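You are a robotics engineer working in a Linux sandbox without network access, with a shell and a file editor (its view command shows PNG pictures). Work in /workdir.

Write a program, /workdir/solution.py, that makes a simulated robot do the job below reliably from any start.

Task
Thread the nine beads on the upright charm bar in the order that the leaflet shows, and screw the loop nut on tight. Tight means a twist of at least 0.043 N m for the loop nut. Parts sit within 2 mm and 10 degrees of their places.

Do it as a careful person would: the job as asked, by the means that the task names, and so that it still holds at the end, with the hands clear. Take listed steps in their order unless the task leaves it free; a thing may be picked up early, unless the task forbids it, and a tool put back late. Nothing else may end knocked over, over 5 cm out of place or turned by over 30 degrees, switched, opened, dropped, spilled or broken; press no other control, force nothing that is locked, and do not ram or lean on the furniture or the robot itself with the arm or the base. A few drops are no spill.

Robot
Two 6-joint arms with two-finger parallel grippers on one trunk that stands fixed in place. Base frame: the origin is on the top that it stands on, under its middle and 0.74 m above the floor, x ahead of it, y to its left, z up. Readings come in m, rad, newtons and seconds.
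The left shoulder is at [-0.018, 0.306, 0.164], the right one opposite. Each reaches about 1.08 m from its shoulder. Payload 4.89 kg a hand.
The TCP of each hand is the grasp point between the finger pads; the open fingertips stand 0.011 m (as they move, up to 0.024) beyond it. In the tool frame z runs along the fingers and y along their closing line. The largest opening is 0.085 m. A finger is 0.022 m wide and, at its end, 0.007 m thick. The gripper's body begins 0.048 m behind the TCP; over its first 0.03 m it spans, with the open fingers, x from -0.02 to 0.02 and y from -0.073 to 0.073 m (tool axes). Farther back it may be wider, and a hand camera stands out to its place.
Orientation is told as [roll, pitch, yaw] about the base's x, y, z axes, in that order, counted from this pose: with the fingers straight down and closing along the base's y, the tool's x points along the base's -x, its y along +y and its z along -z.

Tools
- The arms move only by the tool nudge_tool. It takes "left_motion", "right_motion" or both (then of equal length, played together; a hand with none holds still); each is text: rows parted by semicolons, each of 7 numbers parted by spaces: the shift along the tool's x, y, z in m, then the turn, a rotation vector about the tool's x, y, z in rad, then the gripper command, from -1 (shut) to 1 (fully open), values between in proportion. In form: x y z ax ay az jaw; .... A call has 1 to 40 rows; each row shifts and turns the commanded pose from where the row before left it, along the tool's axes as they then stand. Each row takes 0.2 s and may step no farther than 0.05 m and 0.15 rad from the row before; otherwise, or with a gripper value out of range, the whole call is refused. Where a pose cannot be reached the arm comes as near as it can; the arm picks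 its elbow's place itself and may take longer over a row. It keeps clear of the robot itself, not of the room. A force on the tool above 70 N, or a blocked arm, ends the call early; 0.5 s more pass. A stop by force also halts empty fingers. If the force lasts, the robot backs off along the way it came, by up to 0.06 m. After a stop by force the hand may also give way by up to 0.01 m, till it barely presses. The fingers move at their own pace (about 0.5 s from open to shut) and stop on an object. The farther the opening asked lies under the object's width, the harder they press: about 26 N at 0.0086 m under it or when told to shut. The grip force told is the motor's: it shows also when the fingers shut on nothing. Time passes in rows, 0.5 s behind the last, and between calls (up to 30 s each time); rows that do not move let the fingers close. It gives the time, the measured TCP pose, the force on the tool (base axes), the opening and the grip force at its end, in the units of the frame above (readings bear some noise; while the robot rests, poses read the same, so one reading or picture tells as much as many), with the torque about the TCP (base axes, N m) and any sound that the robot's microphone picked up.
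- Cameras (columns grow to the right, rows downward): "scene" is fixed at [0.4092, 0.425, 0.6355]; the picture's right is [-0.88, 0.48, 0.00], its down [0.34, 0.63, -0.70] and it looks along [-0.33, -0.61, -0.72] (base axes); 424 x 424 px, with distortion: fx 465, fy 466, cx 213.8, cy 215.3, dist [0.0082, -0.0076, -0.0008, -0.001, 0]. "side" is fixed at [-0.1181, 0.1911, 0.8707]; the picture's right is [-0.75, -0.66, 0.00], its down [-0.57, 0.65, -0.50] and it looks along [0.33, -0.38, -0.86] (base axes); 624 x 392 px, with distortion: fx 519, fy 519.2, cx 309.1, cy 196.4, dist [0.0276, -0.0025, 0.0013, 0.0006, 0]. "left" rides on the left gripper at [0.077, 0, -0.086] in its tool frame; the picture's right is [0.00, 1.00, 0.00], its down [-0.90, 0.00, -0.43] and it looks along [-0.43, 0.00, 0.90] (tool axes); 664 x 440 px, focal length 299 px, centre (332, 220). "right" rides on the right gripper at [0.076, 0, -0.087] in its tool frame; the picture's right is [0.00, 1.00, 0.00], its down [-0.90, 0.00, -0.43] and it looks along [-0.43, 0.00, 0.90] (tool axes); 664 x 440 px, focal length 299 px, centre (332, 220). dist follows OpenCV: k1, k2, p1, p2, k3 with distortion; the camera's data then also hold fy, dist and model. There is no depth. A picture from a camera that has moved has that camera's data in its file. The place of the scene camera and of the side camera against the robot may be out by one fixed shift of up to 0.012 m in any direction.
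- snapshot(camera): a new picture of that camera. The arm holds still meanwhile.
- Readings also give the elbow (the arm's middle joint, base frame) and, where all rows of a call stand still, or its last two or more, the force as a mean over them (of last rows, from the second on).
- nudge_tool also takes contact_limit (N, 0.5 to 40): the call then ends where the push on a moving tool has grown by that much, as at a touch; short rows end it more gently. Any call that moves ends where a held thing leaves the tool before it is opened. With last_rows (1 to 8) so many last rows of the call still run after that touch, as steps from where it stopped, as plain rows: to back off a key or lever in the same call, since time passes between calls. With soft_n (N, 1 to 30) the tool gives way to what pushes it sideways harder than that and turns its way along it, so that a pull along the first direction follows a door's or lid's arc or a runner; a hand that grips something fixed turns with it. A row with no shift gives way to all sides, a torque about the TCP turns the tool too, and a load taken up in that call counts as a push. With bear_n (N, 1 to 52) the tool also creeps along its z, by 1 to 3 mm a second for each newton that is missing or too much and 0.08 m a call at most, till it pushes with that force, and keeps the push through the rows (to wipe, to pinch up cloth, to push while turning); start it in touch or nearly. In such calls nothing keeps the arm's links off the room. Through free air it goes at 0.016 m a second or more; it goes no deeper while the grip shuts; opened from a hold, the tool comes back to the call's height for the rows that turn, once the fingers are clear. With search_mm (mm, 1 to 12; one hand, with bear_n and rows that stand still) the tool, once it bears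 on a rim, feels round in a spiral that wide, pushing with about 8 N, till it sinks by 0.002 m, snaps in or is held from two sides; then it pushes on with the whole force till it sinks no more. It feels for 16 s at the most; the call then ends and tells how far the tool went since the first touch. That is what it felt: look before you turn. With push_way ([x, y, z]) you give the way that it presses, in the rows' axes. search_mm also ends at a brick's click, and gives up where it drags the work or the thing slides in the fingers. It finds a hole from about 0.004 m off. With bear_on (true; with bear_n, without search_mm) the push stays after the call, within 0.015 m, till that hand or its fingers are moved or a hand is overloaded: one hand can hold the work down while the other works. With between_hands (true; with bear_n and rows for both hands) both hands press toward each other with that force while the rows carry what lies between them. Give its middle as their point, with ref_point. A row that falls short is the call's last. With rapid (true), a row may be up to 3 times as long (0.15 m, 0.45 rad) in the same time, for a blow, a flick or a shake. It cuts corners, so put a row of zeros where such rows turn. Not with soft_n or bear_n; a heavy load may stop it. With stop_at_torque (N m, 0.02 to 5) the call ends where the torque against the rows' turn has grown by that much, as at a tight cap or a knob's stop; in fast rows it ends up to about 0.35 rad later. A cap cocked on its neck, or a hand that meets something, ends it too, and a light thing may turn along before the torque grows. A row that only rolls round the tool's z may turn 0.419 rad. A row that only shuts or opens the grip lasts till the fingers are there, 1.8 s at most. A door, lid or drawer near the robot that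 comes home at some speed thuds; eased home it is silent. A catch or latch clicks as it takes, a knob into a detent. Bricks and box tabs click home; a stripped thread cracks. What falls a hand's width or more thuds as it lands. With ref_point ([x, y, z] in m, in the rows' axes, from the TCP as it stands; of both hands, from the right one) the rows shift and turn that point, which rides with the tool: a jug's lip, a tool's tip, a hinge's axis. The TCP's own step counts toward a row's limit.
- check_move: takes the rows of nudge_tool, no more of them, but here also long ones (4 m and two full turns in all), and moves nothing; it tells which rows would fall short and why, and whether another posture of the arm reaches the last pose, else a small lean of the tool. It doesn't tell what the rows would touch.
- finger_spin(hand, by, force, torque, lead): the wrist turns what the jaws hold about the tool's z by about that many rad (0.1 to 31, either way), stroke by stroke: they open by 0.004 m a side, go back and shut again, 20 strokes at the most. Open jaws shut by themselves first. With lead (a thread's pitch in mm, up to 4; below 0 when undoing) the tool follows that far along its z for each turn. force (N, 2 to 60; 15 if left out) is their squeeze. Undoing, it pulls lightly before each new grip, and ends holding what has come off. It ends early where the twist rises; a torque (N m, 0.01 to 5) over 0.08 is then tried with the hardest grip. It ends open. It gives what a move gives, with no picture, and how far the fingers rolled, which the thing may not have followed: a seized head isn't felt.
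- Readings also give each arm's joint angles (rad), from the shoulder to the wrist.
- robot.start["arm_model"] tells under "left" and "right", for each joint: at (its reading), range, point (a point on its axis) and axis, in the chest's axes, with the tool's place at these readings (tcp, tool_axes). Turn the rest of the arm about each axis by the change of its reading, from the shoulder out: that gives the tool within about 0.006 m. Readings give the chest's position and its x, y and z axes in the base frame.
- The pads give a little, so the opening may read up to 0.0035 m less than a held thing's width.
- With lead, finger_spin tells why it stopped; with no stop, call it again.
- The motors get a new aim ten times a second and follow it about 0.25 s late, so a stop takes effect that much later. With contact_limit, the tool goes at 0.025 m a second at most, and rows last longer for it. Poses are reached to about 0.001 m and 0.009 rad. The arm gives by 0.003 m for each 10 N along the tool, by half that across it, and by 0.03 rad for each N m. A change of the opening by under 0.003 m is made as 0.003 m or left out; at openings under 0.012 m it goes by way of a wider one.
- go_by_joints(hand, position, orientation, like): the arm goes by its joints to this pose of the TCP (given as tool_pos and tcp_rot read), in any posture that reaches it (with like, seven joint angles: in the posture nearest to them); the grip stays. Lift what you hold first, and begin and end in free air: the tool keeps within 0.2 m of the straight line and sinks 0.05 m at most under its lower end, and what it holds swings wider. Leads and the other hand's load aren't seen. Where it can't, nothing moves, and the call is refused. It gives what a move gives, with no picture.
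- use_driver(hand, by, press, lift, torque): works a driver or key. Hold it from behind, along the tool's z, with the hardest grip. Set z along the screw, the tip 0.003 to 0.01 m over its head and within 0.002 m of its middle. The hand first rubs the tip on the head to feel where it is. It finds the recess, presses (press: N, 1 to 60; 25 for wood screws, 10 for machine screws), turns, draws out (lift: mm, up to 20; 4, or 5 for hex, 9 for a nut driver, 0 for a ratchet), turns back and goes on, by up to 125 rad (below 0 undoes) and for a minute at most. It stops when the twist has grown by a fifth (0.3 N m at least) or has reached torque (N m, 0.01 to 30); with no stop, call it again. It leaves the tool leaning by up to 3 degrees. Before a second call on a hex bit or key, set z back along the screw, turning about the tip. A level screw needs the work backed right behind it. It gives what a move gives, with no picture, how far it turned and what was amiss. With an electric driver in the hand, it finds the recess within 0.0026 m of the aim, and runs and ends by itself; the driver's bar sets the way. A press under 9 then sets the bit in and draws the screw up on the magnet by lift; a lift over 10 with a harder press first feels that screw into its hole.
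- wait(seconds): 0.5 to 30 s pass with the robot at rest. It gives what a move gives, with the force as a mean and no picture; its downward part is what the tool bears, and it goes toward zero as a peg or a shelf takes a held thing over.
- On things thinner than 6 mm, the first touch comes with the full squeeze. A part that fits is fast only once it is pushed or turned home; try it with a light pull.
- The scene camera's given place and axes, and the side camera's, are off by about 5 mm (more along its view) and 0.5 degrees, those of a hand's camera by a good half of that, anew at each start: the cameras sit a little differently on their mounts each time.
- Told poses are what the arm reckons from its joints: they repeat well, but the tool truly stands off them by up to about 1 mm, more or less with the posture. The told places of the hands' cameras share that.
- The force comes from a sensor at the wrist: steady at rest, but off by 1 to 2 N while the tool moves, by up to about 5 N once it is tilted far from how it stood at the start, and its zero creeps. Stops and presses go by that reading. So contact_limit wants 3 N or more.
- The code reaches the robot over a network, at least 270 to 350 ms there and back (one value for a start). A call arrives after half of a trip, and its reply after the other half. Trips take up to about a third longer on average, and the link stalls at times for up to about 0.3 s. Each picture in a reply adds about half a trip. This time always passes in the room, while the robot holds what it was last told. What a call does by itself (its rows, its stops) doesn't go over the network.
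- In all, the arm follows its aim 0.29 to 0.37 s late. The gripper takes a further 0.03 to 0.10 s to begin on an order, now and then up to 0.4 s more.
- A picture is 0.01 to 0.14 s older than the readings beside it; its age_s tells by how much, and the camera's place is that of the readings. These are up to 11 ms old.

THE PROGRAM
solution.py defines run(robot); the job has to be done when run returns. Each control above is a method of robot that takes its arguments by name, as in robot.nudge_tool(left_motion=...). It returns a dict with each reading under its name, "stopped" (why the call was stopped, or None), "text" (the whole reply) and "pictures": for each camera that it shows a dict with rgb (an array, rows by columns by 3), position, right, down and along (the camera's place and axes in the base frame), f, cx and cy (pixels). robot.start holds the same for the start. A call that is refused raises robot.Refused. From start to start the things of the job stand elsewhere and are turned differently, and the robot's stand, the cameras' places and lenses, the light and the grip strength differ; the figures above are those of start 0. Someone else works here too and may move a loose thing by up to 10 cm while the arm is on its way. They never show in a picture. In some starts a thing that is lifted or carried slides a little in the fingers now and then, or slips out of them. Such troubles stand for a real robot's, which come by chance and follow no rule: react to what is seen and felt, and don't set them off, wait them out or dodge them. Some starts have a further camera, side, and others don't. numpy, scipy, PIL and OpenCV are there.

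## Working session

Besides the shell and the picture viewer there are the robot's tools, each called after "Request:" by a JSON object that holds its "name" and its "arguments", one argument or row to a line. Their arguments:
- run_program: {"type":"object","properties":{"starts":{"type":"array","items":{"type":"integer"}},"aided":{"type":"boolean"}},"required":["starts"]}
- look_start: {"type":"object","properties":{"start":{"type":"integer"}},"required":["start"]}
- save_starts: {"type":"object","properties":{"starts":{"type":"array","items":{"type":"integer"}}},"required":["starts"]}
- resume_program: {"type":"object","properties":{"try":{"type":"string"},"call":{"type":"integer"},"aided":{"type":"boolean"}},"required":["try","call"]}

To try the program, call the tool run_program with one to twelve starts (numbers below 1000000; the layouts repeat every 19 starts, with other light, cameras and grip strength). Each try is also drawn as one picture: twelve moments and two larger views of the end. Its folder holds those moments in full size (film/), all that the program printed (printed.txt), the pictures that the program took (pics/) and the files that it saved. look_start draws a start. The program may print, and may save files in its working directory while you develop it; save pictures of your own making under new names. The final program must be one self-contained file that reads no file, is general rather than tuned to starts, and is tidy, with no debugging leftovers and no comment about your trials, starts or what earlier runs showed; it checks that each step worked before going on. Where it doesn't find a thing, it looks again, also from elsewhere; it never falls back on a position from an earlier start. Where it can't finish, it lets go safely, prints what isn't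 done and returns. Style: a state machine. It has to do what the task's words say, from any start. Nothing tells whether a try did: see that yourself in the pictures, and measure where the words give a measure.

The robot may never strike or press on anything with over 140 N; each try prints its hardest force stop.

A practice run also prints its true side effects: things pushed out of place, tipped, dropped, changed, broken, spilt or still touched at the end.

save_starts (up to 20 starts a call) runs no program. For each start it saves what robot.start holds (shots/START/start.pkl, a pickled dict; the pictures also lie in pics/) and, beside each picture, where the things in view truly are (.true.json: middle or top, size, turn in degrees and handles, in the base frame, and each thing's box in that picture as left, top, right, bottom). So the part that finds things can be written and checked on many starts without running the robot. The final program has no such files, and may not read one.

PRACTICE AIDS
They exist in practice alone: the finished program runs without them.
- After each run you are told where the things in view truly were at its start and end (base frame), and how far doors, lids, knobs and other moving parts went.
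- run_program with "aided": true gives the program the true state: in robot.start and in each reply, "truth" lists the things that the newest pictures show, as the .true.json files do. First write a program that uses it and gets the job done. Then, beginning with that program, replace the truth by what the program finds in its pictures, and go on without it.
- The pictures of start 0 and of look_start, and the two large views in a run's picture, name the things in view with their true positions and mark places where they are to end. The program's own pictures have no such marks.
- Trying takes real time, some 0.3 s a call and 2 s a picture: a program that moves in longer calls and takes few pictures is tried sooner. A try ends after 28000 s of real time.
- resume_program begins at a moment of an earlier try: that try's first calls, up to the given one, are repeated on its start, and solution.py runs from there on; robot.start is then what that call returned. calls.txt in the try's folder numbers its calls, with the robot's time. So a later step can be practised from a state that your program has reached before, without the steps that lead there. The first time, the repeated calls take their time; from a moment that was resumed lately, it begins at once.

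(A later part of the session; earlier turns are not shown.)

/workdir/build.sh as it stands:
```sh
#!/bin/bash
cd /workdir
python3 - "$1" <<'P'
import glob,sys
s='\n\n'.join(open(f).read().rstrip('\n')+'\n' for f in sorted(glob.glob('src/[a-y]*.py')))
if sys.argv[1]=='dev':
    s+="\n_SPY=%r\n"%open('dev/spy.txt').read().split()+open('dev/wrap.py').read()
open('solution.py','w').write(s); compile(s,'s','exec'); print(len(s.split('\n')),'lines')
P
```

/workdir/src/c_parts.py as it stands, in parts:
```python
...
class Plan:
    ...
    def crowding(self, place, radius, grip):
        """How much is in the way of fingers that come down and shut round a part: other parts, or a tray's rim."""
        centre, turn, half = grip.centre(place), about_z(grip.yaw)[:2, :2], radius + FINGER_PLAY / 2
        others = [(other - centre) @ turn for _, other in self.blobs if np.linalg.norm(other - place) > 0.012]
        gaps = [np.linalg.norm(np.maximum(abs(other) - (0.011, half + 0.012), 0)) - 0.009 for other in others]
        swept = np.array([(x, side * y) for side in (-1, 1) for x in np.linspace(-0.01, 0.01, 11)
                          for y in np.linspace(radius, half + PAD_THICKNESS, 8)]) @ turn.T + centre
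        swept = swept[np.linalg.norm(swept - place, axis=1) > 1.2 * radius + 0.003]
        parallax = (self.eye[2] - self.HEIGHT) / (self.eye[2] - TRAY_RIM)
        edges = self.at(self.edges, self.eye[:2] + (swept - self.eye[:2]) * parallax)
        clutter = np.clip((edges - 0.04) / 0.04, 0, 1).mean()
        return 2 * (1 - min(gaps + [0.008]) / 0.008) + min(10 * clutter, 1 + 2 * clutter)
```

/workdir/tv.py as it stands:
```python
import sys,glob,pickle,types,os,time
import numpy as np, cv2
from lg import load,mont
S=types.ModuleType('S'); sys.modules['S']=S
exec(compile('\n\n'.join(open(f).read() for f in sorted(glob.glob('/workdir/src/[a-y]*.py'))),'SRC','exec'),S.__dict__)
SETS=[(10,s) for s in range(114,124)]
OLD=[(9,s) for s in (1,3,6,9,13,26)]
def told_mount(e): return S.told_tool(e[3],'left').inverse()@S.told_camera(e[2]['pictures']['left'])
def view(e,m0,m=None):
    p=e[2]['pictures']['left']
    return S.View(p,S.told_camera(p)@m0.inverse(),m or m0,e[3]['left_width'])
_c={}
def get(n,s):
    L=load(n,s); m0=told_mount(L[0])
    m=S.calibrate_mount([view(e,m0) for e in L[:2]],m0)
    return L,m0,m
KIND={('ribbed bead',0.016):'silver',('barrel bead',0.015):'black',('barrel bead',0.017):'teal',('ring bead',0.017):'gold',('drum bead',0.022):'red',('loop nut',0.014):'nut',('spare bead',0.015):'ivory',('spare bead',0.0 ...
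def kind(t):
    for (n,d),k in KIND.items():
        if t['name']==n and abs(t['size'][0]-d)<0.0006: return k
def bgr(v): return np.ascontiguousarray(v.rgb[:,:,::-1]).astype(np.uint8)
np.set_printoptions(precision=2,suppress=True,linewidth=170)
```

```bash
cd /workdir; python3 - <<'P'
p='src/c_parts.py'
s=open(p).read()
old="""        others = [(other - centre) @ turn for _, other in self.blobs if np.linalg.norm(other - place) > 0.012]
"""
new="""        others = [(other - centre) @ turn for _, other in self.blobs if np.linalg.norm(other - place) > radius + 0.007]
"""
assert old in s
open(p,'w').write(s.replace(old,new))
P
awk 'length>120{print FILENAME": "FNR}' src/*.py; ./build.sh dev; cat dev/wrap.py; cat dev/spy.txt; cat dev/x4.py; ls runs
```

```text
1139 lines
# ---- development wrapper
import pickle as _pk, time as _tm, traceback as _tb
_LOG=[]; _run=run
_pr=print; _OUT=[]
def print(*a): _OUT.append(' '.join(map(str,a)))
_KIND={('ribbed bead',0.016):'silver',('barrel bead',0.015):'black',('barrel bead',0.017):'teal',('ring bead',0.017):'gold',('drum bead',0.022):'red',('loop nut',0.014):'nut',('spare bead',0.015):'ivory',('spare bead',0.017):'purple'}
class _Proxy:
    def __init__(s,r): s._r=r; s.start=r.start; s.Refused=r.Refused
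    def __getattr__(s,n):
        def f(**k):
            r=getattr(s._r,n)(**k)
            q={a:b for a,b in r.items() if a!='pictures'}
            q['pictures']={c:{a:(b if a!='rgb' else cv2.imencode('.png',np.asarray(b))[1]) for a,b in p.items()} for c,p in (r.get('pictures') or {}).items()}
            _LOG.append(('call',n,k,q)); return r
        return f
def _plain(x):
    if isinstance(x,Frame): return ('F',x.origin.copy(),x.axes.copy())
    if isinstance(x,Fit): return ('Fit',_plain(x.pose),x.score,x.hollow)
    if isinstance(x,(View,Plan)): return type(x).__name__
    if isinstance(x,(tuple,list)): return [_plain(y) for y in x]
    if isinstance(x,np.ndarray): return x.copy() if x.size<20 else None
    return x
def _spy(name):
    g=globals()[name]
    def f(*a):
        r=g(*a); _LOG.append(('fn',name,_plain(a),_plain(r))); return r
    globals()[name]=f
for _n in _SPY: _spy(_n)
def _state(name):
    g=getattr(Job,name)
    def f(s):
        _LOG.append(('state',name,s.hand.readings.get('clock'),{k:_plain(getattr(s,k,None)) for k in ('to_do','tip','place','grip','held','stack_top','leaflet','vice','table')}|{'mount':_plain(s.hand.mount),'told':_plain(s.hand.told_mount)}))
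        return g(s)
    setattr(Job,name,f)
for _s in State:
    if _s is not State.DONE: _state(_s.name.lower())
_sb=Job.setback
def _setback(s,why,then):
    _LOG.append(('setback',why,s.hand.readings.get('clock'),None)); return _sb(s,why,then)
Job.setback=_setback
def run(robot):
    try: _run(_Proxy(robot))
    finally: _pk.dump(_LOG,open('log.pkl','wb')); _pr(_OUT[-1:],sum(o.startswith('Setback') for o in _OUT),'setbacks')
calibrate_mount find_leaflet read_order find_vice find_tip identify fit_bead fit_nut fit_held_bead new_bead_shows stack_follows
_aim=Job.aim; _done=set(); _rng=[None]
def _exp(self):
    hand=self.hand
    if _rng[0] is None:
        _rng[0]=np.random.default_rng(int(abs(self.upright_tip[1])*1e9)); _rng.append(set(_rng[0].choice(np.arange(1,11),3,replace=False)))
    n=len(self.to_do)
    if n in _rng[1] and n not in _done:
        _done.add(n); p=overhead(hand.tool); f=_rng[0].uniform(0.25,0.65)
        d=(self.tip-p.origin)*[1,1,0]
        q=Frame(p.origin+f*d,p.axes); hand.move(p,q); o=hand.opening; hand.opening=0.04
        hand.move(Frame(q.origin+0.015*d/np.linalg.norm(d),p.axes)); hand.set_opening(o)
        _LOG.append(('drop',self.wanted,f,self.place.copy()))
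        raise Interrupted('injected drop')
    return _aim(self)
Job.aim=_exp
002_start0
003_start0
004_start0
005_start0
006_start0
007_start0
008_start0
009_start1
009_start13
009_start26
009_start3
009_start6
009_start9
010_start114
010_start115
010_start116
010_start117
010_start118
010_start119
010_start120
010_start121
010_start122
010_start123
011_start190
011_start200
011_start202
012_start190
012_start192
012_start194
012_start195
012_start198
012_start202
012_start205
012_start207
013_start213
013_start214
013_start217
013_start219
013_start226
014_start190
014_start194
014_start229
014_start231
014_start234
014_start235
014_start237
014_start239
014_start241
014_start242
014_start244
014_start246
015_start300
015_start301
015_start302
015_start303
015_start304
015_start305
016_start304
017_start310
017_start311
017_start312
017_start313
018_start320
018_start321
018_start322
018_start324
018_start325
018_start326
```

Request:
{"name": "run_program", "arguments": {
  "starts": [399,401,404,407,410,413],
  "aided": true
}}

```text
start 399: the program ran to its end; ended at 611 s after 272 calls; force stops 0; side effects: none; picture: runs/019_start399/film.png
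truly, at the start (base frame, m): ribbed bead middle [0.235, 0.038, 0.008], turned -92.0 degrees; barrel bead middle [0.122, -0.305, 0.011], turned -89.0 degrees; ring bead middle [0.283, -0.012, 0.008], turned -92.0 degrees; barrel bead middle [0.171, -0.256, 0.01], turned -89.0 degrees; drum bead middle [0.185, 0.04, 0.012], turned -92.0 degrees; barrel bead middle [0.183, -0.008, 0.01], turned -92.0 degrees; ring bead middle [0.172, -0.304, 0.008], turned -89.0 degrees; barrel bead middle [0.221, -0.255, 0.011], turned -89.0 degrees; ribbed bead middle [0.222, -0.303, 0.008], turned -89.0 degrees; loop nut middle [0.121, -0.257, 0.017], turned -64.0 degrees; charm leaflet middle [0.488, -0.128, 0.133], turned -91.0 degrees; charm bar middle [0.26, -0.142, 0.094], turned -90.0 degrees; spare bead middle [0.285, 0.036, 0.011], turned -92.0 degrees; square stone middle [0.325, 0.135, 0.01], turned -117.0 degrees; spare bead middle [0.233, -0.01, 0.01], turned -92.0 degrees; drop stone middle [0.276, 0.136, 0.01], turned -66.0 degrees
truly, at the end (base frame, m): ribbed bead middle [0.26, -0.142, 0.075], turned -89.0 degrees; barrel bead middle [0.26, -0.143, 0.154], turned 63.0 degrees; ring bead middle [0.259, -0.142, 0.096], turned -81.0 degrees; barrel bead middle [0.26, -0.142, 0.133], turned -146.0 degrees; drum bead middle [0.26, -0.142, 0.119], turned -91.0 degrees; barrel bead middle [0.26, -0.142, 0.106], turned -92.0 degrees; ring bead middle [0.26, -0.142, 0.143], turned -72.0 degrees; barrel bead middle [0.26, -0.142, 0.085], turned -89.0 degrees; ribbed bead middle [0.26, -0.144, 0.164], turned -71.0 degrees; loop nut middle [0.26, -0.144, 0.183], turned -97.0 degrees; charm bar middle [0.26, -0.142, 0.094], turned -89.0 degrees; charm leaflet middle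 [0.488, -0.128, 0.133], turned -91.0 degrees; spare bead middle [0.233, -0.01, 0.01], turned -92.0 degrees; bead tray middle [0.234, 0.014, 0.005], turned -92.0 degrees; bead tray middle [0.171, -0.281, 0.005], turned -89.0 degrees; spare bead middle [0.285, 0.036, 0.011], turned -92.0 degrees
['Done.'] 1 setbacks

start 401: the program ran to its end; ended at 578 s after 268 calls; force stops 0; side effects: none; picture: runs/019_start401/film.png
truly, at the start (base frame, m): ribbed bead middle [0.311, 0.03, 0.008], turned -93.0 degrees; barrel bead middle [0.174, -0.314, 0.011], turned -80.0 degrees; ring bead middle [0.358, -0.021, 0.008], turned -93.0 degrees; barrel bead middle [0.215, -0.259, 0.01], turned -80.0 degrees; drum bead middle [0.261, 0.033, 0.012], turned -93.0 degrees; barrel bead middle [0.258, -0.015, 0.01], turned -93.0 degrees; ring bead middle [0.223, -0.306, 0.008], turned -80.0 degrees; barrel bead middle [0.265, -0.25, 0.011], turned -80.0 degrees; ribbed bead middle [0.273, -0.298, 0.008], turned -80.0 degrees; loop nut middle [0.166, -0.267, 0.017], turned -55.0 degrees; charm leaflet middle [0.555, -0.191, 0.133], turned -80.0 degrees; spare bead middle [0.361, 0.027, 0.011], turned -93.0 degrees; square stone middle [0.375, 0.135, 0.01], turned -117.0 degrees; spare stone middle [0.378, 0.186, 0.01], turned -70.0 degrees; charm bar middle [0.31, -0.142, 0.094], turned -90.0 degrees; spare bead middle [0.308, -0.018, 0.01], turned -93.0 degrees
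truly, at the end (base frame, m): ribbed bead middle [0.31, -0.141, 0.075], turned -93.0 degrees; barrel bead middle [0.31, -0.143, 0.154], turned -79.0 degrees; ring bead middle [0.31, -0.142, 0.096], turned -94.0 degrees; barrel bead middle [0.31, -0.142, 0.106], turned -78.0 degrees; drum bead middle [0.31, -0.142, 0.119], turned -93.0 degrees; barrel bead middle [0.31, -0.143, 0.133], turned -93.0 degrees; ring bead middle [0.31, -0.143, 0.143], turned -154.0 degrees; barrel bead middle [0.31, -0.141, 0.085], turned -54.0 degrees; ribbed bead middle [0.31, -0.144, 0.164], turned -66.0 degrees; loop nut middle [0.31, -0.145, 0.183], turned -99.0 degrees; charm bar middle [0.31, -0.142, 0.094], turned -89.0 degrees; spare bead middle [0.308, -0.018, 0.01], turned -93.0 degrees; charm leaflet middle [0.555, -0.191, 0.133], turned -80.0 degrees; bead tray middle [0.31, 0.006, 0.005], turned -93.0 degrees; spare bead middle [0.361, 0.027, 0.011], turned -93.0 degrees; bead tray middle [0.219, -0.283, 0.005], turned -80.0 degrees
['Done.'] 2 setbacks

start 404: the program ran to its end; ended at 604 s after 257 calls; force stops 0; side effects: none; picture: runs/019_start404/film.png
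truly, at the start (base frame, m): ribbed bead middle [0.25, 0.117, 0.008], turned -97.0 degrees; barrel bead middle [0.237, -0.242, 0.011], turned -82.0 degrees; ring bead middle [0.294, 0.064, 0.008], turned -97.0 degrees; barrel bead middle [0.279, -0.187, 0.01], turned -82.0 degrees; drum bead middle [0.2, 0.123, 0.012], turned -97.0 degrees; barrel bead middle [0.195, 0.075, 0.01], turned -97.0 degrees; ring bead middle [0.286, -0.234, 0.008], turned -82.0 degrees; barrel bead middle [0.329, -0.18, 0.011], turned -82.0 degrees; ribbed bead middle [0.336, -0.227, 0.008], turned -82.0 degrees; loop nut middle [0.23, -0.194, 0.017], turned -57.0 degrees; charm leaflet middle [0.508, -0.018, 0.133], turned -95.0 degrees; bead tray middle [0.283, -0.211, 0.005], turned -82.0 degrees; spare bead middle [0.3, 0.111, 0.011], turned -97.0 degrees; square stone middle [0.325, 0.235, 0.01], turned -117.0 degrees; collar leaflet middle [0.509, 0.445, 0.133], turned -90.0 degrees; spare stone middle [0.328, 0.286, 0.01], turned -70.0 degrees
truly, at the end (base frame, m): ribbed bead middle [0.259, -0.041, 0.075], turned -98.0 degrees; barrel bead middle [0.26, -0.043, 0.154], turned -83.0 degrees; ring bead middle [0.259, -0.043, 0.143], turned -81.0 degrees; barrel bead middle [0.26, -0.042, 0.106], turned -79.0 degrees; drum bead middle [0.26, -0.043, 0.119], turned -177.0 degrees; barrel bead middle [0.259, -0.043, 0.133], turned -116.0 degrees; ring bead middle [0.26, -0.042, 0.096], turned -73.0 degrees; barrel bead middle [0.26, -0.042, 0.085], turned -77.0 degrees; ribbed bead middle [0.26, -0.044, 0.164], turned -51.0 degrees; loop nut middle [0.26, -0.044, 0.183], turned -89.0 degrees; charm bar middle [0.26, -0.042, 0.094], turned -89.0 degrees; spare bead middle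 [0.244, 0.069, 0.01], turned -97.0 degrees; charm leaflet middle [0.508, -0.018, 0.133], turned -95.0 degrees; bead tray middle [0.247, 0.093, 0.005], turned -97.0 degrees; spare bead middle [0.3, 0.111, 0.011], turned -97.0 degrees; bead tray middle [0.283, -0.211, 0.005], turned -82.0 degrees
['Done.'] 3 setbacks

start 407: the program ran to its end; ended at 582 s after 257 calls; force stops 0; side effects: none; picture: runs/019_start407/film.png
truly, at the start (base frame, m): ribbed bead middle [0.279, 0.067, 0.008], turned -71.0 degrees; barrel bead middle [0.168, -0.262, 0.011], turned -81.0 degrees; ring bead middle [0.342, 0.038, 0.008], turned -71.0 degrees; barrel bead middle [0.209, -0.206, 0.01], turned -81.0 degrees; drum bead middle [0.231, 0.051, 0.012], turned -71.0 degrees; barrel bead middle [0.247, 0.005, 0.01], turned -71.0 degrees; ring bead middle [0.217, -0.254, 0.008], turned -81.0 degrees; barrel bead middle [0.259, -0.198, 0.011], turned -81.0 degrees; ribbed bead middle [0.266, -0.246, 0.008], turned -81.0 degrees; loop nut middle [0.16, -0.214, 0.017], turned -56.0 degrees; charm leaflet middle [0.566, -0.065, 0.133], turned -84.0 degrees; square stone middle [0.375, 0.185, 0.01], turned -117.0 degrees; collar leaflet middle [0.559, 0.395, 0.133], turned -90.0 degrees; spare stone middle [0.378, 0.236, 0.01], turned -70.0 degrees; spare bead middle [0.326, 0.083, 0.011], turned -71.0 degrees; drop stone middle [0.326, 0.186, 0.01], turned -66.0 degrees
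truly, at the end (base frame, m): ribbed bead middle [0.31, -0.091, 0.075], turned -69.0 degrees; barrel bead middle [0.31, -0.092, 0.154], turned -140.0 degrees; ring bead middle [0.31, -0.092, 0.143], turned -69.0 degrees; barrel bead middle [0.31, -0.091, 0.106], turned -78.0 degrees; drum bead middle [0.31, -0.092, 0.119], turned -69.0 degrees; barrel bead middle [0.31, -0.092, 0.133], turned -69.0 degrees; ring bead middle [0.31, -0.091, 0.096], turned -76.0 degrees; barrel bead middle [0.309, -0.091, 0.085], turned -16.0 degrees; ribbed bead middle [0.31, -0.092, 0.164], turned -49.0 degrees; loop nut middle [0.31, -0.093, 0.183], turned -90.0 degrees; charm bar middle [0.31, -0.092, 0.094], turned -88.0 degrees; spare bead middle [0.294, 0.022, 0.01], turned -71.0 degrees; bead tray middle [0.287, 0.044, 0.005], turned -71.0 degrees; charm leaflet middle [0.566, -0.065, 0.133], turned -84.0 degrees; spare bead middle [0.326, 0.083, 0.011], turned -71.0 degrees; bead tray middle [0.213, -0.23, 0.005], turned -81.0 degrees
['Done.'] 2 setbacks

start 410: the program ran to its end; ended at 611 s after 287 calls; force stops 0; side effects: none; picture: runs/019_start410/film.png
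truly, at the start (base frame, m): ribbed bead middle [0.287, 0.053, 0.008], turned -100.0 degrees; barrel bead middle [0.175, -0.258, 0.011], turned -112.0 degrees; ring bead middle [0.328, -0.003, 0.008], turned -100.0 degrees; barrel bead middle [0.24, -0.232, 0.01], turned -112.0 degrees; drum bead middle [0.238, 0.062, 0.012], turned -100.0 degrees; barrel bead middle [0.229, 0.015, 0.01], turned -100.0 degrees; ring bead middle [0.222, -0.276, 0.008], turned -112.0 degrees; barrel bead middle [0.286, -0.251, 0.011], turned -112.0 degrees; ribbed bead middle [0.268, -0.295, 0.008], turned -112.0 degrees; loop nut middle [0.193, -0.213, 0.017], turned -87.0 degrees; charm leaflet middle [0.533, -0.141, 0.133], turned -82.0 degrees; spare bead middle [0.336, 0.045, 0.011], turned -100.0 degrees; charm bar middle [0.26, -0.092, 0.094], turned -90.0 degrees; spare bead middle [0.278, 0.006, 0.01], turned -100.0 degrees; bead tray middle [0.283, 0.03, 0.005], turned -100.0 degrees; square stone middle [0.325, 0.185, 0.01], turned -117.0 degrees
truly, at the end (base frame, m): ribbed bead middle [0.26, -0.092, 0.075], turned -119.0 degrees; barrel bead middle [0.26, -0.093, 0.154], turned -164.0 degrees; ring bead middle [0.26, -0.093, 0.143], turned -98.0 degrees; barrel bead middle [0.26, -0.092, 0.106], turned -136.0 degrees; drum bead middle [0.26, -0.093, 0.119], turned -98.0 degrees; barrel bead middle [0.26, -0.093, 0.133], turned -83.0 degrees; ring bead middle [0.26, -0.092, 0.096], turned -170.0 degrees; barrel bead middle [0.26, -0.092, 0.085], turned -76.0 degrees; ribbed bead middle [0.26, -0.093, 0.164], turned -109.0 degrees; loop nut middle [0.26, -0.093, 0.183], turned -92.0 degrees; charm bar middle [0.26, -0.092, 0.094], turned -90.0 degrees; spare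 bead middle [0.278, 0.006, 0.01], turned -100.0 degrees; bead tray middle [0.283, 0.03, 0.005], turned -100.0 degrees; spare bead middle [0.336, 0.045, 0.011], turned -100.0 degrees; bead tray middle [0.231, -0.254, 0.005], turned -112.0 degrees; charm leaflet middle [0.533, -0.141, 0.133], turned -82.0 degrees
['Done.'] 5 setbacks

start 413: the program ran to its end; ended at 592 s after 250 calls; force stops 0; side effects: none; picture: runs/019_start413/film.png
truly, at the start (base frame, m): ribbed bead middle [0.307, 0.11, 0.008], turned -78.0 degrees; barrel bead middle [0.146, -0.191, 0.011], turned -95.0 degrees; ring bead middle [0.366, 0.073, 0.008], turned -78.0 degrees; barrel bead middle [0.2, -0.148, 0.01], turned -95.0 degrees; drum bead middle [0.258, 0.099, 0.012], turned -78.0 degrees; barrel bead middle [0.268, 0.052, 0.01], turned -78.0 degrees; ring bead middle [0.196, -0.196, 0.008], turned -95.0 degrees; barrel bead middle [0.25, -0.153, 0.011], turned -95.0 degrees; ribbed bead middle [0.246, -0.2, 0.008], turned -95.0 degrees; loop nut middle [0.151, -0.143, 0.017], turned -70.0 degrees; charm leaflet middle [0.582, -0.121, 0.133], turned -99.0 degrees; collar leaflet middle [0.559, 0.445, 0.133], turned -90.0 degrees; square stone middle [0.375, 0.235, 0.01], turned -117.0 degrees; spare bead middle [0.356, 0.12, 0.011], turned -78.0 degrees; spare stone middle [0.378, 0.286, 0.01], turned -70.0 degrees; drop stone middle [0.326, 0.236, 0.01], turned -66.0 degrees
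truly, at the end (base frame, m): ribbed bead middle [0.31, -0.042, 0.075], turned -76.0 degrees; barrel bead middle [0.31, -0.043, 0.154], turned -94.0 degrees; ring bead middle [0.31, -0.043, 0.143], turned -122.0 degrees; barrel bead middle [0.31, -0.042, 0.106], turned -98.0 degrees; drum bead middle [0.31, -0.043, 0.119], turned -32.0 degrees; barrel bead middle [0.31, -0.043, 0.133], turned -47.0 degrees; ring bead middle [0.31, -0.042, 0.096], turned -123.0 degrees; barrel bead middle [0.31, -0.042, 0.085], turned -124.0 degrees; ribbed bead middle [0.31, -0.044, 0.164], turned -61.0 degrees; loop nut middle [0.31, -0.044, 0.183], turned -93.0 degrees; charm bar middle [0.31, -0.042, 0.094], turned -89.0 degrees; spare bead middle [0.317, 0.063, 0.01], turned -78.0 degrees; bead tray middle [0.312, 0.086, 0.005], turned -78.0 degrees; spare bead middle [0.356, 0.12, 0.011], turned -78.0 degrees; bead tray middle [0.198, -0.172, 0.005], turned -95.0 degrees; charm leaflet middle [0.582, -0.121, 0.133], turned -99.0 degrees
['Done.'] 1 setbacks
```

```bash
cd /workdir; for s in 399 401 404 407 410 413; do echo == $s; python3 rl.py 19 $s; done; cat rl.py; cat a12.py; cat a14.py
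```

```text
== 399
[(326, 'that is ivory, not silver')] 412
== 401
[(38, 'that is ivory, not silver'), (327, 'that is nut, not silver')] 414
== 404
[(38, 'that is nut, not silver'), (49, 'that is ivory, not silver'), (319, "the silver part isn't where it was seen")] 406
== 407
[(38, 'that is ivory, not silver'), (313, 'that is nut, not silver')] 403
== 410
[(35, "the silver part isn't where it was seen"), (46, 'that is ivory, not silver'), (321, 'that is nut, not silver'), (364, 'that is nothing of the kit, not nut'), (386, "the nut part isn't where it was seen")] 445
== 413
[(39, 'that is ivory, not silver')] 390
"""reader of the dev logs"""
import pickle,glob,sys,cv2,numpy as np
from tv import S,kind,mont,bgr
def rl(n,s): return pickle.load(open(glob.glob('runs/%03d_start%s*'%(n,s))[0]+'/log.pkl','rb'))
def runs(n): return sorted(int(d.split('start')[1].split('_')[0]) for d in glob.glob('runs/%03d_start*'%n))
def F(x): return S.Frame(x[1],x[2])
def walk(L):
    """yields index, entry, state name, state vars, last readings, truth"""
    st=None;V={};R=None;T=None
    for i,e in enumerate(L):
        if e[0]=='state': st,V=e[1],e[3]
        if e[0]=='call':
            if 'left_tool_pos' in e[3]: R=e[3]
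            T=e[3].get('truth',T)
        yield i,e,st,V,R,T
def mkview(e,V,R):
    p=dict(e[3]['pictures']['left']); p['rgb']=cv2.imdecode(p['rgb'],1)
    return S.View(p,S.told_camera(p)@F(V['told']).inverse(),F(V['mount']),R['left_width'])
def views(L,states=None):
    for i,e,st,V,R,T in walk(L):
        if e[0]=='call' and e[1]=='snapshot' and (states is None or st in states): yield i,st,V,mkview(e,V,R),T
def show(L,a=0,b=10**9,truth=None):
    n=0
    for i,e,st,V,R,T in walk(L):
        if e[0]=='call' : n+=1
        if not a<=i<=b: continue
        if e[0]=='state': print(i,'==',e[1],e[2],(V['to_do'] or [''])[0],'place',V['place'],'grip',V['grip'] and np.round(V['grip'],2))
        elif e[0]=='drop': print(i,e)
        elif e[0]=='setback': print(i,'!!',e[1])
        elif e[0]=='fn':
            r=e[3]; print(i,'  fn',e[1],(r[1][1],round(r[2],2),round(r[3],2)) if e[1].startswith('fit_') else (r[0],r[1] and r[1][1]) if e[1]=='identify' else r[1] if isinstance(r,tuple) else r)
        elif e[1]=='snapshot': print(i,'  #%d snap'%n,[(t['centre'],t['tilt']) for t in T or [] if kind(t)==truth] if truth else '')
        elif e[1]=='check_move': print(i,'  #%d check'%n,e[3]['text'][:90].replace('\n',' '))
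        else:
            r=e[3]; print(i,'  #%d'%n,e[1][:6],e[2].get('contact_limit',''),np.array(r['left_tool_pos']),r['left_tcp_rot'],r['left_width'],r['left_wrist_force'],r['stopped'] and r['stopped'][:70] or '')
np.set_printoptions(precision=4,suppress=True,linewidth=170)
if __name__=='__main__':
    L=rl(int(sys.argv[1]),sys.argv[2])
    if len(sys.argv)==3: print([(i,e[1][:40]) for i,e in enumerate(L) if e[0]=='setback'],len(L))
    else: show(L,int(sys.argv[3]),int(sys.argv[4]),sys.argv[5] if len(sys.argv)>5 else None)
from rl import *
np.set_printoptions(precision=1)
for n in map(int,sys.argv[1:]):
  for s in runs(n):
    L=rl(n,s); tips=[]; sb=[]; tr=None; sc=[]
    for i,e,st,V,R,T in walk(L):
        if T and tr is None:
            b=[t for t in T if t['name']=='charm bar']
            if b: tr=np.array(b[0]['centre'][:2])
        if e[0]=='fn' and e[1]=='find_tip' and e[3] is not None: tips.append(e[3][:2])
        if e[0]=='fn' and e[1]=='new_bead_shows': sc.append(e[3])
        if e[0]=='setback': sb.append('%d:%s'%(i,e[1][:34]))
    t=(np.array(tips)-tr)*1000
    print(s,'x',t[1:,0],'y',t[1:,1]); print('    ',sb)
from rl import *
yw=lambda A:np.degrees(np.arctan2(A[1,0],A[0,0])); w=lambda a:round((a+90)%180-90)
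for s in runs(int(sys.argv[1])):
    L=rl(int(sys.argv[1]),s); out=[]; tot=0; z=None
    for i,e,st,V,R,T in walk(L):
        t=[t for t in T or [] if kind(t)=='nut']
        if e[0]=='fn' and e[1]=='fit_nut' and st in('grasp','aim') and t: out.append('%s %d'%(st,w(yw(e[3][1][2])-t[0]['yaw'])))
        if e[0]=='fn' and e[1]=='stack_follows' and t: out.append('eng %d'%t[0]['yaw'])
        if e[0]=='state' and st=='tighten': out.append('z0 %.1f'%(R['left_tool_pos'][2]*1000))
        if e[0]=='call' and e[1]=='finger_spin':
            r=e[3]; tot+=r['fingers rolled']; out.append('[%.1f z%.1f %s]'%(r['fingers rolled'],r['left_tool_pos'][2]*1000,np.round((np.array(r['left_tool_pos'][:2])-V['tip'][:2])*1000,1)))
    print(s,' '.join(out),'%.2f'%tot)
```

```bash
cd /workdir; python3 rl.py 19 410 300 445 nut | cut -c1-220; python3 a14.py 19; python3 a12.py 19
```

```text
300   #186 nudge_  [ 0.2576 -0.0968  0.2129] [0.0, 0.0, 0.005] 0.0148 [-0.1, 0.4, 0.6] 
301   #187 nudge_  [ 0.2575 -0.0953  0.213 ] [0.0, 0.0, 0.005] 0.0148 [-0.3, 0.4, 0.5] 
302   #188 nudge_  [ 0.2569 -0.0961  0.2138] [-0.007, 0.007, 0.005] 0.0148 [-0.2, 0.6, 0.6] 
303   #189 nudge_ 3.0 [ 0.257  -0.0962  0.187 ] [0.002, 0.002, -0.003] 0.0148 [0.1, 0.4, 0.6] 
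304   #190 nudge_ 4.0 [ 0.2573 -0.0957  0.1711] [-0.004, 0.009, 0.005] 0.0148 [0.5, 0.9, 2.4] stopped in row 4 (left hand): the force on the tool changed by as much
305   #191 nudge_  [ 0.2574 -0.0956  0.1713] [-0.004, 0.009, 0.005] 0.0148 [0.4, 0.8, 1.1] 
306   #192 nudge_  [ 0.2573 -0.0956  0.1712] [-0.004, 0.009, 0.005] 0.0329 [0.4, 0.5, 0.6] 
307 == check_bead 315.6 black place [ 0.1759 -0.2588] grip [1.05 0.   0.  ]
308   #193 nudge_  [ 0.2595 -0.0965  0.2255] [0.002, -0.007, -0.002] 0.0329 [-0.2, 0.0, 0.3] 
309   #194 snap [([0.193, -0.213, 0.017], 0)]
310   fn new_bead_shows True
311 == survey 317.3 silver place [ 0.1759 -0.2588] grip [1.05 0.   0.  ]
312   #195 nudge_  [ 0.3103 -0.0799  0.2999] [0.0, 0.305, -0.002] 0.0851 [-0.3, 1.5, 1.0] 
313   #196 snap [([0.193, -0.213, 0.017], 0)]
314 == approach 320.1 silver place [ 0.1912 -0.2136] grip [1.05 0.   0.  ]
315   #197 check every row is in reach
316   #198 nudge_  [ 0.1916 -0.214   0.0694] [0.0, -0.005, -0.002] 0.0289 [0.4, 0.4, 0.9] 
317   #199 snap [([0.193, -0.213, 0.017], 0)]
318   fn fit_bead (array([ 0.1974, -0.2139,  0.008 ]), np.float64(1.37), np.float32(0.14))
319   fn fit_nut (array([ 0.1969, -0.2141,  0.017 ]), np.float64(1.17), 0.0)
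320   fn identify ('nut', array([ 0.1969, -0.2141,  0.017 ]))
321 !! that is nut, not silver
322 == survey 324.4 silver place [ 0.1912 -0.2136] grip [0. 0. 0.]
323   #200 nudge_  [ 0.3097 -0.0796  0.3006] [-0.005, 0.302, 0.001] 0.0851 [-0.9, 1.2, 1.3] 
324   #201 snap [([0.193, -0.213, 0.017], 0)]
325 == approach 328.2 silver place [ 0.2675 -0.2911] grip [0. 0. 0.]
326   #202 check every row is in reach
327   #203 nudge_  [ 0.2679 -0.2902  0.0692] [0.002, 0.0, 0.003] 0.0296 [-0.4, 0.5, 0.4] 
328   #204 snap [([0.193, -0.213, 0.017], 0)]
329   fn fit_bead (array([ 0.2677, -0.2952,  0.008 ]), np.float64(1.94), np.float32(1.03))
330   fn identify ('silver', array([ 0.2677, -0.2952,  0.008 ]))
331   #205 check every row is in reach
332 == grasp 332.7 silver place [ 0.2677 -0.2952] grip [0. 0. 0.]
333   #206 nudge_  [ 0.2677 -0.2953  0.0566] [0.003, 0.0, 0.003] 0.0296 [-0.4, 0.0, 0.1] 
334   #207 nudge_ 3.0 [ 0.2676 -0.2957  0.0277] [0.002, 0.0, -0.006] 0.0296 [-0.3, 0.1, 1.0] stopped in row 17 (left hand): the force on the tool changed by as muc
335   #208 nudge_  [ 0.2683 -0.295   0.0296] [0.002, 0.0, 0.004] 0.0296 [0.0, 0.0, 0.3] 
336   #209 snap [([0.193, -0.213, 0.017], 0)]
337   fn fit_bead (array([ 0.2677, -0.2952,  0.0087]), np.float64(2.1), np.float32(0.82))
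338   #210 nudge_  [ 0.2683 -0.295   0.0296] [0.002, 0.0, 0.004] 0.016 [0.1, 0.0, 0.4] 
339 == aim 341.9 silver place [ 0.2677 -0.2952] grip [0. 0. 0.]
340   #211 nudge_  [ 0.2595 -0.0946  0.2239] [-0.002, 0.0, -0.005] 0.016 [0.5, 0.4, 0.5] 
341   #212 snap [([0.193, -0.213, 0.017], 0)]
342   fn find_tip [ 0.2588 -0.0959  0.175 ]
343   fn fit_held_bead (array([ 0.2588, -0.0946,  0.203 ]), np.float64(1.3), 0.0)
344 == thread_bead 345.1 silver place [ 0.2677 -0.2952] grip [0. 0. 0.]
345   #213 nudge_  [ 0.2594 -0.0961  0.2147] [-0.003, 0.0, 0.002] 0.016 [-0.1, 0.0, 0.4] 
346   #214 nudge_ 3.0 [ 0.2593 -0.0962  0.1892] [0.004, 0.005, 0.01] 0.016 [0.0, 0.4, 1.1] 
347   #215 nudge_ 4.0 [ 0.2596 -0.0963  0.1855] [0.004, -0.007, 0.002] 0.016 [0.2, -0.2, 1.9] stopped in row 2 (left hand): the force on the tool changed by as much
348   #216 nudge_  [ 0.2595 -0.0962  0.1855] [0.004, -0.007, 0.002] 0.016 [0.2, 0.1, 1.0] 
349   #217 nudge_  [ 0.2595 -0.0962  0.1855] [0.004, -0.007, 0.002] 0.0344 [0.2, 0.0, 0.7] 
350 == check_bead 354.5 silver place [ 0.2677 -0.2952] grip [0. 0. 0.]
351   #218 nudge_  [ 0.2589 -0.0958  0.2258] [-0.001, 0.003, 0.002] 0.0344 [-0.1, 0.2, -0.1] 
352   #219 snap [([0.193, -0.213, 0.017], 0)]
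353   fn new_bead_shows True
354 == survey 356.0 nut place [ 0.2677 -0.2952] grip [0. 0. 0.]
355   #220 nudge_  [ 0.31   -0.0797  0.2996] [0.0, 0.295, 0.002] 0.0847 [0.0, 1.0, 0.6] 
356   #221 snap [([0.193, -0.213, 0.017], 0)]
357 == approach 358.8 nut place [ 0.1921 -0.2142] grip [0. 0. 0.]
358   #222 check every row is in reach
359   #223 nudge_  [ 0.1905 -0.2144  0.0705] [-0.002, 0.011, 0.0] 0.0272 [0.1, 0.3, 0.7] 
360   #224 snap [([0.193, -0.213, 0.017], 0)]
361   fn fit_bead (array([ 0.1975, -0.2136,  0.008 ]), np.float64(1.33), np.float32(0.18))
362   fn fit_nut (array([ 0.1963, -0.2118,  0.017 ]), np.float64(0.84), 0.0)
363   fn identify (None, None)
364 !! that is nothing of the kit, not nut
365 == survey 363.1 nut place [ 0.1921 -0.2142] grip [0. 0. 0.]
366   #225 nudge_  [ 0.3091 -0.0805  0.3011] [-0.002, 0.295, 0.0] 0.0851 [-0.2, 1.0, 1.0] 
367   #226 snap [([0.193, -0.213, 0.017], 0)]
368 == approach 366.9 nut place [0.2031 0.2549] grip [0. 0. 0.]
369   #227 check left hand would fall short: row 9 (row 9: the arm would meet the robot's body; short by 0.
370   #228 check left hand would fall short: row 9 (row 9: the arm would meet the robot's body; short by 0.
371   #229 check left hand would fall short: row 9 (row 9: the arm would meet the robot's body; short by 0.
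372   #230 check left hand would fall short: row 8, 9 (row 8: the arm would meet the robot's body; short by
373   #231 check left hand would fall short: row 9 (row 9: the arm would meet the robot's body; short by 0.
374   #232 check left hand would fall short: row 9 (row 9: the arm would meet the robot's body; short by 0.
375   #233 check left hand would fall short: row 9 (row 9: the arm would meet the robot's body; short by 0.
376   #234 check left hand would fall short: row 10 (row 10: the arm would meet the robot's body; short by 
377   #235 check left hand would fall short: row 10 (row 10: the arm would meet the robot's body; short by 
378   #236 check left hand would fall short: row 8, 9 (row 8: the arm would meet the robot's body; short by
379   #237 check left hand would fall short: row 8, 9 (row 8: the arm would meet the robot's body; short by
380   #238 check left hand would fall short: row 8, 9 (row 8: the arm would meet the robot's body; short by
381   #239 check left hand would fall short: row 8, 9 (row 8: the arm would meet the robot's body; short by
382   #240 check every row is in reach
383   #241 nudge_  [0.2051 0.2542 0.2263] [0.003, 0.148, -0.525] 0.0268 [0.0, 0.1, 0.8] 
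384   #242 nudge_ 6.0 [0.2043 0.2555 0.0726] [-0.004, 0.154, -0.525] 0.0268 [-0.5, 0.9, 2.0] 
385   #243 snap [([0.193, -0.213, 0.017], 0)]
386 !! the nut part isn't where it was seen
387 == survey 382.5 nut place [0.2031 0.2549] grip [-0.52  0.15  0.  ]
388   #244 nudge_  [ 0.3089 -0.0799  0.3001] [0.006, 0.298, -0.004] 0.0851 [-0.2, 1.8, 1.0] 
389   #245 snap [([0.193, -0.213, 0.017], 0)]
390 == approach 386.9 nut place [ 0.1911 -0.2138] grip [-0.52  0.15  0.  ]
391   #246 check every row is in reach
392   #247 nudge_  [ 0.1916 -0.2164  0.0704] [-0.003, 0.002, 0.005] 0.0268 [0.3, -0.1, 0.2] 
393   #248 snap [([0.193, -0.213, 0.017], 0)]
394   fn fit_bead (array([ 0.1974, -0.2112,  0.008 ]), np.float64(1.14), np.float32(0.2))
395   fn fit_nut (array([ 0.1963, -0.2147,  0.017 ]), np.float64(1.23), 0.0)
396   fn identify ('nut', array([ 0.1963, -0.2147,  0.017 ]))
397   #249 check every row is in reach
398 == grasp 391.2 nut place [ 0.1963 -0.2147] grip [0. 0. 0.]
399   #250 nudge_  [ 0.197  -0.2142  0.0572] [-0.005, 0.002, 0.005] 0.0268 [-0.3, 0.2, 0.3] 
400   #251 nudge_  [ 0.196  -0.215   0.0574] [0.002, -0.005, -0.003] 0.0268 [-0.4, 0.3, 0.7] 
401   #252 nudge_ 3.0 [ 0.1959 -0.215   0.0277] [0.0, -0.003, -0.003] 0.0268 [-0.4, 0.2, 1.0] stopped in row 18 (left hand): the force on the tool changed by as muc
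402   #253 nudge_  [ 0.1965 -0.2144  0.0318] [0.0, -0.005, -0.003] 0.0268 [0.0, 0.2, 0.3] 
403   #254 snap [([0.193, -0.213, 0.017], 0)]
404   fn fit_nut (array([ 0.1931, -0.2135,  0.0175]), np.float64(2.68), 0.0)
405   #255 nudge_  [ 0.1927 -0.2135  0.0316] [0.001, 0.007, 0.005] 0.0268 [0.4, 0.3, 0.6] 
406   #256 nudge_  [ 0.1928 -0.2136  0.0316] [0.001, 0.009, 0.005] 0.0141 [0.9, -0.1, 0.6] 
407 == aim 403.3 nut place [ 0.1963 -0.2147] grip [0. 0. 0.]
408   #257 nudge_  [ 0.259  -0.0959  0.2252] [0.0, -0.002, -0.002] 0.0141 [0.3, -0.2, 0.3] 
409   #258 snap [([0.26, -0.096, 0.211], 1)]
410   fn find_tip [ 0.2589 -0.0958  0.175 ]
411   fn fit_nut (array([ 0.2599, -0.0961,  0.2115]), np.float64(2.35), 0.0)
412 == start_nut 406.2 nut place [ 0.1963 -0.2147] grip [0. 0. 0.]
413   #259 nudge_  [ 0.2589 -0.0961  0.2167] [0.0, 0.01, -0.098] 0.0141 [-0.1, -0.2, 0.6] 
414   #260 nudge_ 3.0 [ 0.2586 -0.0954  0.2018] [0.004, 0.01, -0.096] 0.0141 [-0.3, 0.4, 0.9] stopped in row 10 (left hand): the force on the tool changed by as muc
415   #261 snap [([0.259, -0.095, 0.187], 2)]
416   #262 nudge_  [ 0.2587 -0.0957  0.2066] [0.005, 0.012, -0.096] 0.0141 [0.0, 0.7, -1.5] 
417   #263 snap [([0.259, -0.096, 0.192], 2)]
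418   fn stack_follows True
419   #264 nudge_ 3.0 [ 0.2586 -0.0954  0.2017] [0.004, 0.01, -0.096] 0.0141 [0.1, 0.2, 1.0] stopped in row 4 (left hand): the force on the tool changed by as much
420   #265 nudge_  [ 0.2587 -0.0928  0.2019] [0.002, 0.01, -0.096] 0.0141 [-0.1, 0.0, 0.5] 
421 == tighten 416.1 nut place [ 0.1963 -0.2147] grip [0. 0. 0.]
422   #266 nudge_  [ 0.2586 -0.0927  0.2019] [0.002, 0.01, -0.096] 0.022 [-0.3, 0.2, 0.3] 
423   #267 nudge_  [ 0.2603 -0.0933  0.2019] [0.0, -0.003, -0.096] 0.022 [0.0, -0.6, 0.2] 
424   #268 nudge_  [ 0.2594 -0.0923  0.2016] [0.002, -0.003, -0.097] 0.022 [-0.1, 0.0, 0.2] 
425   #269 nudge_  [ 0.2595 -0.0939  0.2029] [-0.005, 0.003, -0.098] 0.022 [0.0, 0.1, 0.3] 
426   #270 nudge_  [ 0.2594 -0.0925  0.2015] [0.002, -0.003, -0.096] 0.022 [-0.1, -0.2, 0.2] 
427   #271 finger  [ 0.2591 -0.0931  0.2007] [-0.005, -0.002, 3.04] 0.022 [0.1, -0.1, 0.5] 
428   #272 nudge_  [ 0.2598 -0.0937  0.2018] [0.0, 0.004, 3.04] 0.022 [0.2, 0.3, 0.0] 
429   #273 nudge_  [ 0.2596 -0.0922  0.2006] [0.007, -0.002, 3.04] 0.022 [0.2, 0.0, 0.3] 
430   #274 nudge_  [ 0.2592 -0.0931  0.2018] [-0.005, -0.002, 3.04] 0.022 [-0.3, 0.5, 1.2] 
431   #275 finger  [ 0.2597 -0.0934  0.2004] [-0.012, -0.007, 3.046] 0.022 [0.0, 0.0, 0.5] 
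432   #276 nudge_  [ 0.2595 -0.0931  0.2007] [0.005, 0.0, 3.046] 0.022 [0.3, 0.5, 0.7] 
433   #277 finger  [ 0.2595 -0.0933  0.2007] [0.0, -0.005, 3.038] 0.022 [0.4, 0.2, 0.5] 
434   #278 nudge_  [ 0.2593 -0.093   0.2004] [0.006, 0.002, 3.038] 0.022 [0.2, 0.4, 0.6] 
435   #279 finger  [ 0.2583 -0.0934  0.1997] [0.002, 0.003, 3.042] 0.022 [0.1, 0.4, 1.0] 
436   #280 nudge_  [ 0.259  -0.0928  0.1996] [0.002, 0.003, 3.042] 0.022 [0.0, 0.8, 0.6] 
437   #281 finger  [ 0.2593 -0.0928  0.1983] [0.0, 0.002, 3.04] 0.022 [0.3, 0.3, 0.5] 
438   #282 nudge_  [ 0.2598 -0.0935  0.1994] [0.0, 0.002, 3.04] 0.022 [0.4, 0.6, 0.5] 
439   #283 finger  [ 0.2614 -0.0925  0.1978] [-0.005, 0.0, 3.039] 0.022 [-0.3, 0.3, 0.6] 
440   #284 nudge_  [ 0.259  -0.0929  0.1987] [0.005, 0.0, 3.038] 0.022 [0.2, 0.5, 0.7] 
441   #285 finger  [ 0.2589 -0.0928  0.199 ] [-0.001, -0.004, -0.305] 0.022 [0.4, 0.2, 0.5] the twist at the wrist rose to the torque asked for
442 == withdraw 607.7  place [ 0.1963 -0.2147] grip [0. 0. 0.]
443   #286 nudge_  [ 0.2589 -0.0928  0.199 ] [-0.001, -0.004, -0.305] 0.034 [0.3, 0.2, 0.4] 
444   #287 nudge_  [ 0.2589 -0.0927  0.3052] [-0.003, -0.004, -0.305] 0.034 [0.2, 0.2, -0.1] 
399 grasp 4 aim 1 eng -99 z0 202.0 [6.3 z201.5 [-1.3  2.3]] [6.3 z200.9 [-1.6  2. ]] [6.3 z199.9 [1.4 3.4]] [6.3 z199.1 [-0.5  3.7]] [6.3 z198.2 [-0.3  1.6]] [5.4 z198.7 [-1.2  2.3]] [0.0 z197.9 [-1.8  2.5]] 36.86
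401 grasp 7 aim -1 eng -99 z0 201.6 [6.3 z200.4 [-0.9  2.7]] [6.3 z200.4 [-0.6  3.6]] [6.3 z199.9 [-0.5  3. ]] [6.3 z198.5 [-1.1  4.4]] [6.3 z198.9 [-0.6  3.8]] [5.4 z197.6 [-0.9  3.4]] [0.0 z197.6 [-0.7  3.8]] 36.88
404 grasp -9 aim -4 eng -90 z0 202.1 [6.3 z201.4 [-1.   3.9]] [6.3 z200.1 [-0.3  3. ]] [6.3 z199.0 [0.  3.2]] [6.3 z198.9 [-0.1  2.4]] [6.3 z198.5 [-1.1  4.4]] [6.1 z197.9 [-0.2  3.1]] [0.1 z197.7 [-1.2  2.9]] 37.63
407 grasp -1 aim -7 eng -92 z0 202.2 [6.3 z200.6 [-0.3  2.5]] [6.3 z200.2 [0.5 3.2]] [6.3 z200.1 [1.  2.3]] [6.3 z198.9 [0.5 2.6]] [6.3 z197.8 [0.4 2.9]] [5.3 z198.3 [1.1 4.5]] [0.1 z197.3 [0.4 3.5]] 36.83
410 grasp -3 aim -3 eng -92 z0 201.9 [6.3 z200.7 [0.2 2.7]] [6.3 z200.4 [0.8 2.4]] [6.3 z200.7 [0.6 2.5]] [6.3 z199.7 [-0.6  2.4]] [6.3 z198.3 [0.4 3. ]] [6.3 z197.8 [2.5 3.3]] [0.1 z199.0 [0. 3.]] 37.80
413 grasp -8 aim 1 eng -94 z0 201.6 [6.3 z201.8 [0.1 2.5]] [6.3 z200.4 [-0.2  1.8]] [6.3 z199.7 [0.7 3.3]] [6.3 z198.1 [0.4 3.2]] [6.3 z197.7 [1.  2.1]] [5.3 z197.5 [0.4 3.7]] [0.1 z198.3 [0.5 2.7]] 36.84
399 x [-0.9 -0.6 -0.7 -1.9 -1.8 -1.4 -0.6 -1.6 -1.5 -0.1  0.1] y [-1.1 -1.1 -2.7 -4.1 -3.8 -3.8 -3.8 -4.  -4.  -4.1 -3.6]
     ['326:that is ivory, not silver']
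401 x [-0.9 -1.7 -1.1 -1.6 -1.3 -2.3 -1.5 -1.1 -1.4 -1.1 -0.3] y [-1.6 -1.8 -3.5 -4.2 -4.4 -4.3 -4.3 -4.5 -4.6 -4.4 -4.7]
     ['38:that is ivory, not silver', '327:that is nut, not silver']
404 x [-0.  -0.2  0.1 -0.6 -0.6  0.4  0.8  0.2  0.5  0.5  0.6] y [-1.3 -1.1 -3.  -4.1 -3.8 -4.1 -4.  -3.7 -4.1 -4.  -4. ]
     ['38:that is nut, not silver', '49:that is ivory, not silver', "319:the silver part isn't where it was"]
407 x [-0.9 -0.9 -1.1 -0.9 -1.8 -1.6 -1.5 -1.4 -1.9 -1.7 -1.3] y [-1.  -0.8 -1.8 -3.3 -4.  -3.7 -3.8 -3.9 -3.9 -3.7 -4.1]
     ['38:that is ivory, not silver', '313:that is nut, not silver']
410 x [-0.4  0.3 -0.3 -0.4  0.1 -0.5 -0.7 -0.5 -0.6 -1.2 -1.1] y [-1.  -1.1 -3.4 -3.3 -4.1 -3.7 -3.6 -3.8 -4.  -3.9 -3.8]
     ["35:the silver part isn't where it was", '46:that is ivory, not silver', '321:that is nut, not silver', '364:that is nothing of the kit, not nu', "386:the nut part isn't where it was se"]
413 x [-1.6 -2.6 -1.9 -2.2 -1.8 -1.8 -2.3 -2.8 -2.3 -2.1 -2. ] y [-0.9 -0.6 -1.  -2.9 -3.6 -3.9 -3.8 -3.7 -3.8 -3.6 -3.7]
     ['39:that is ivory, not silver']
```

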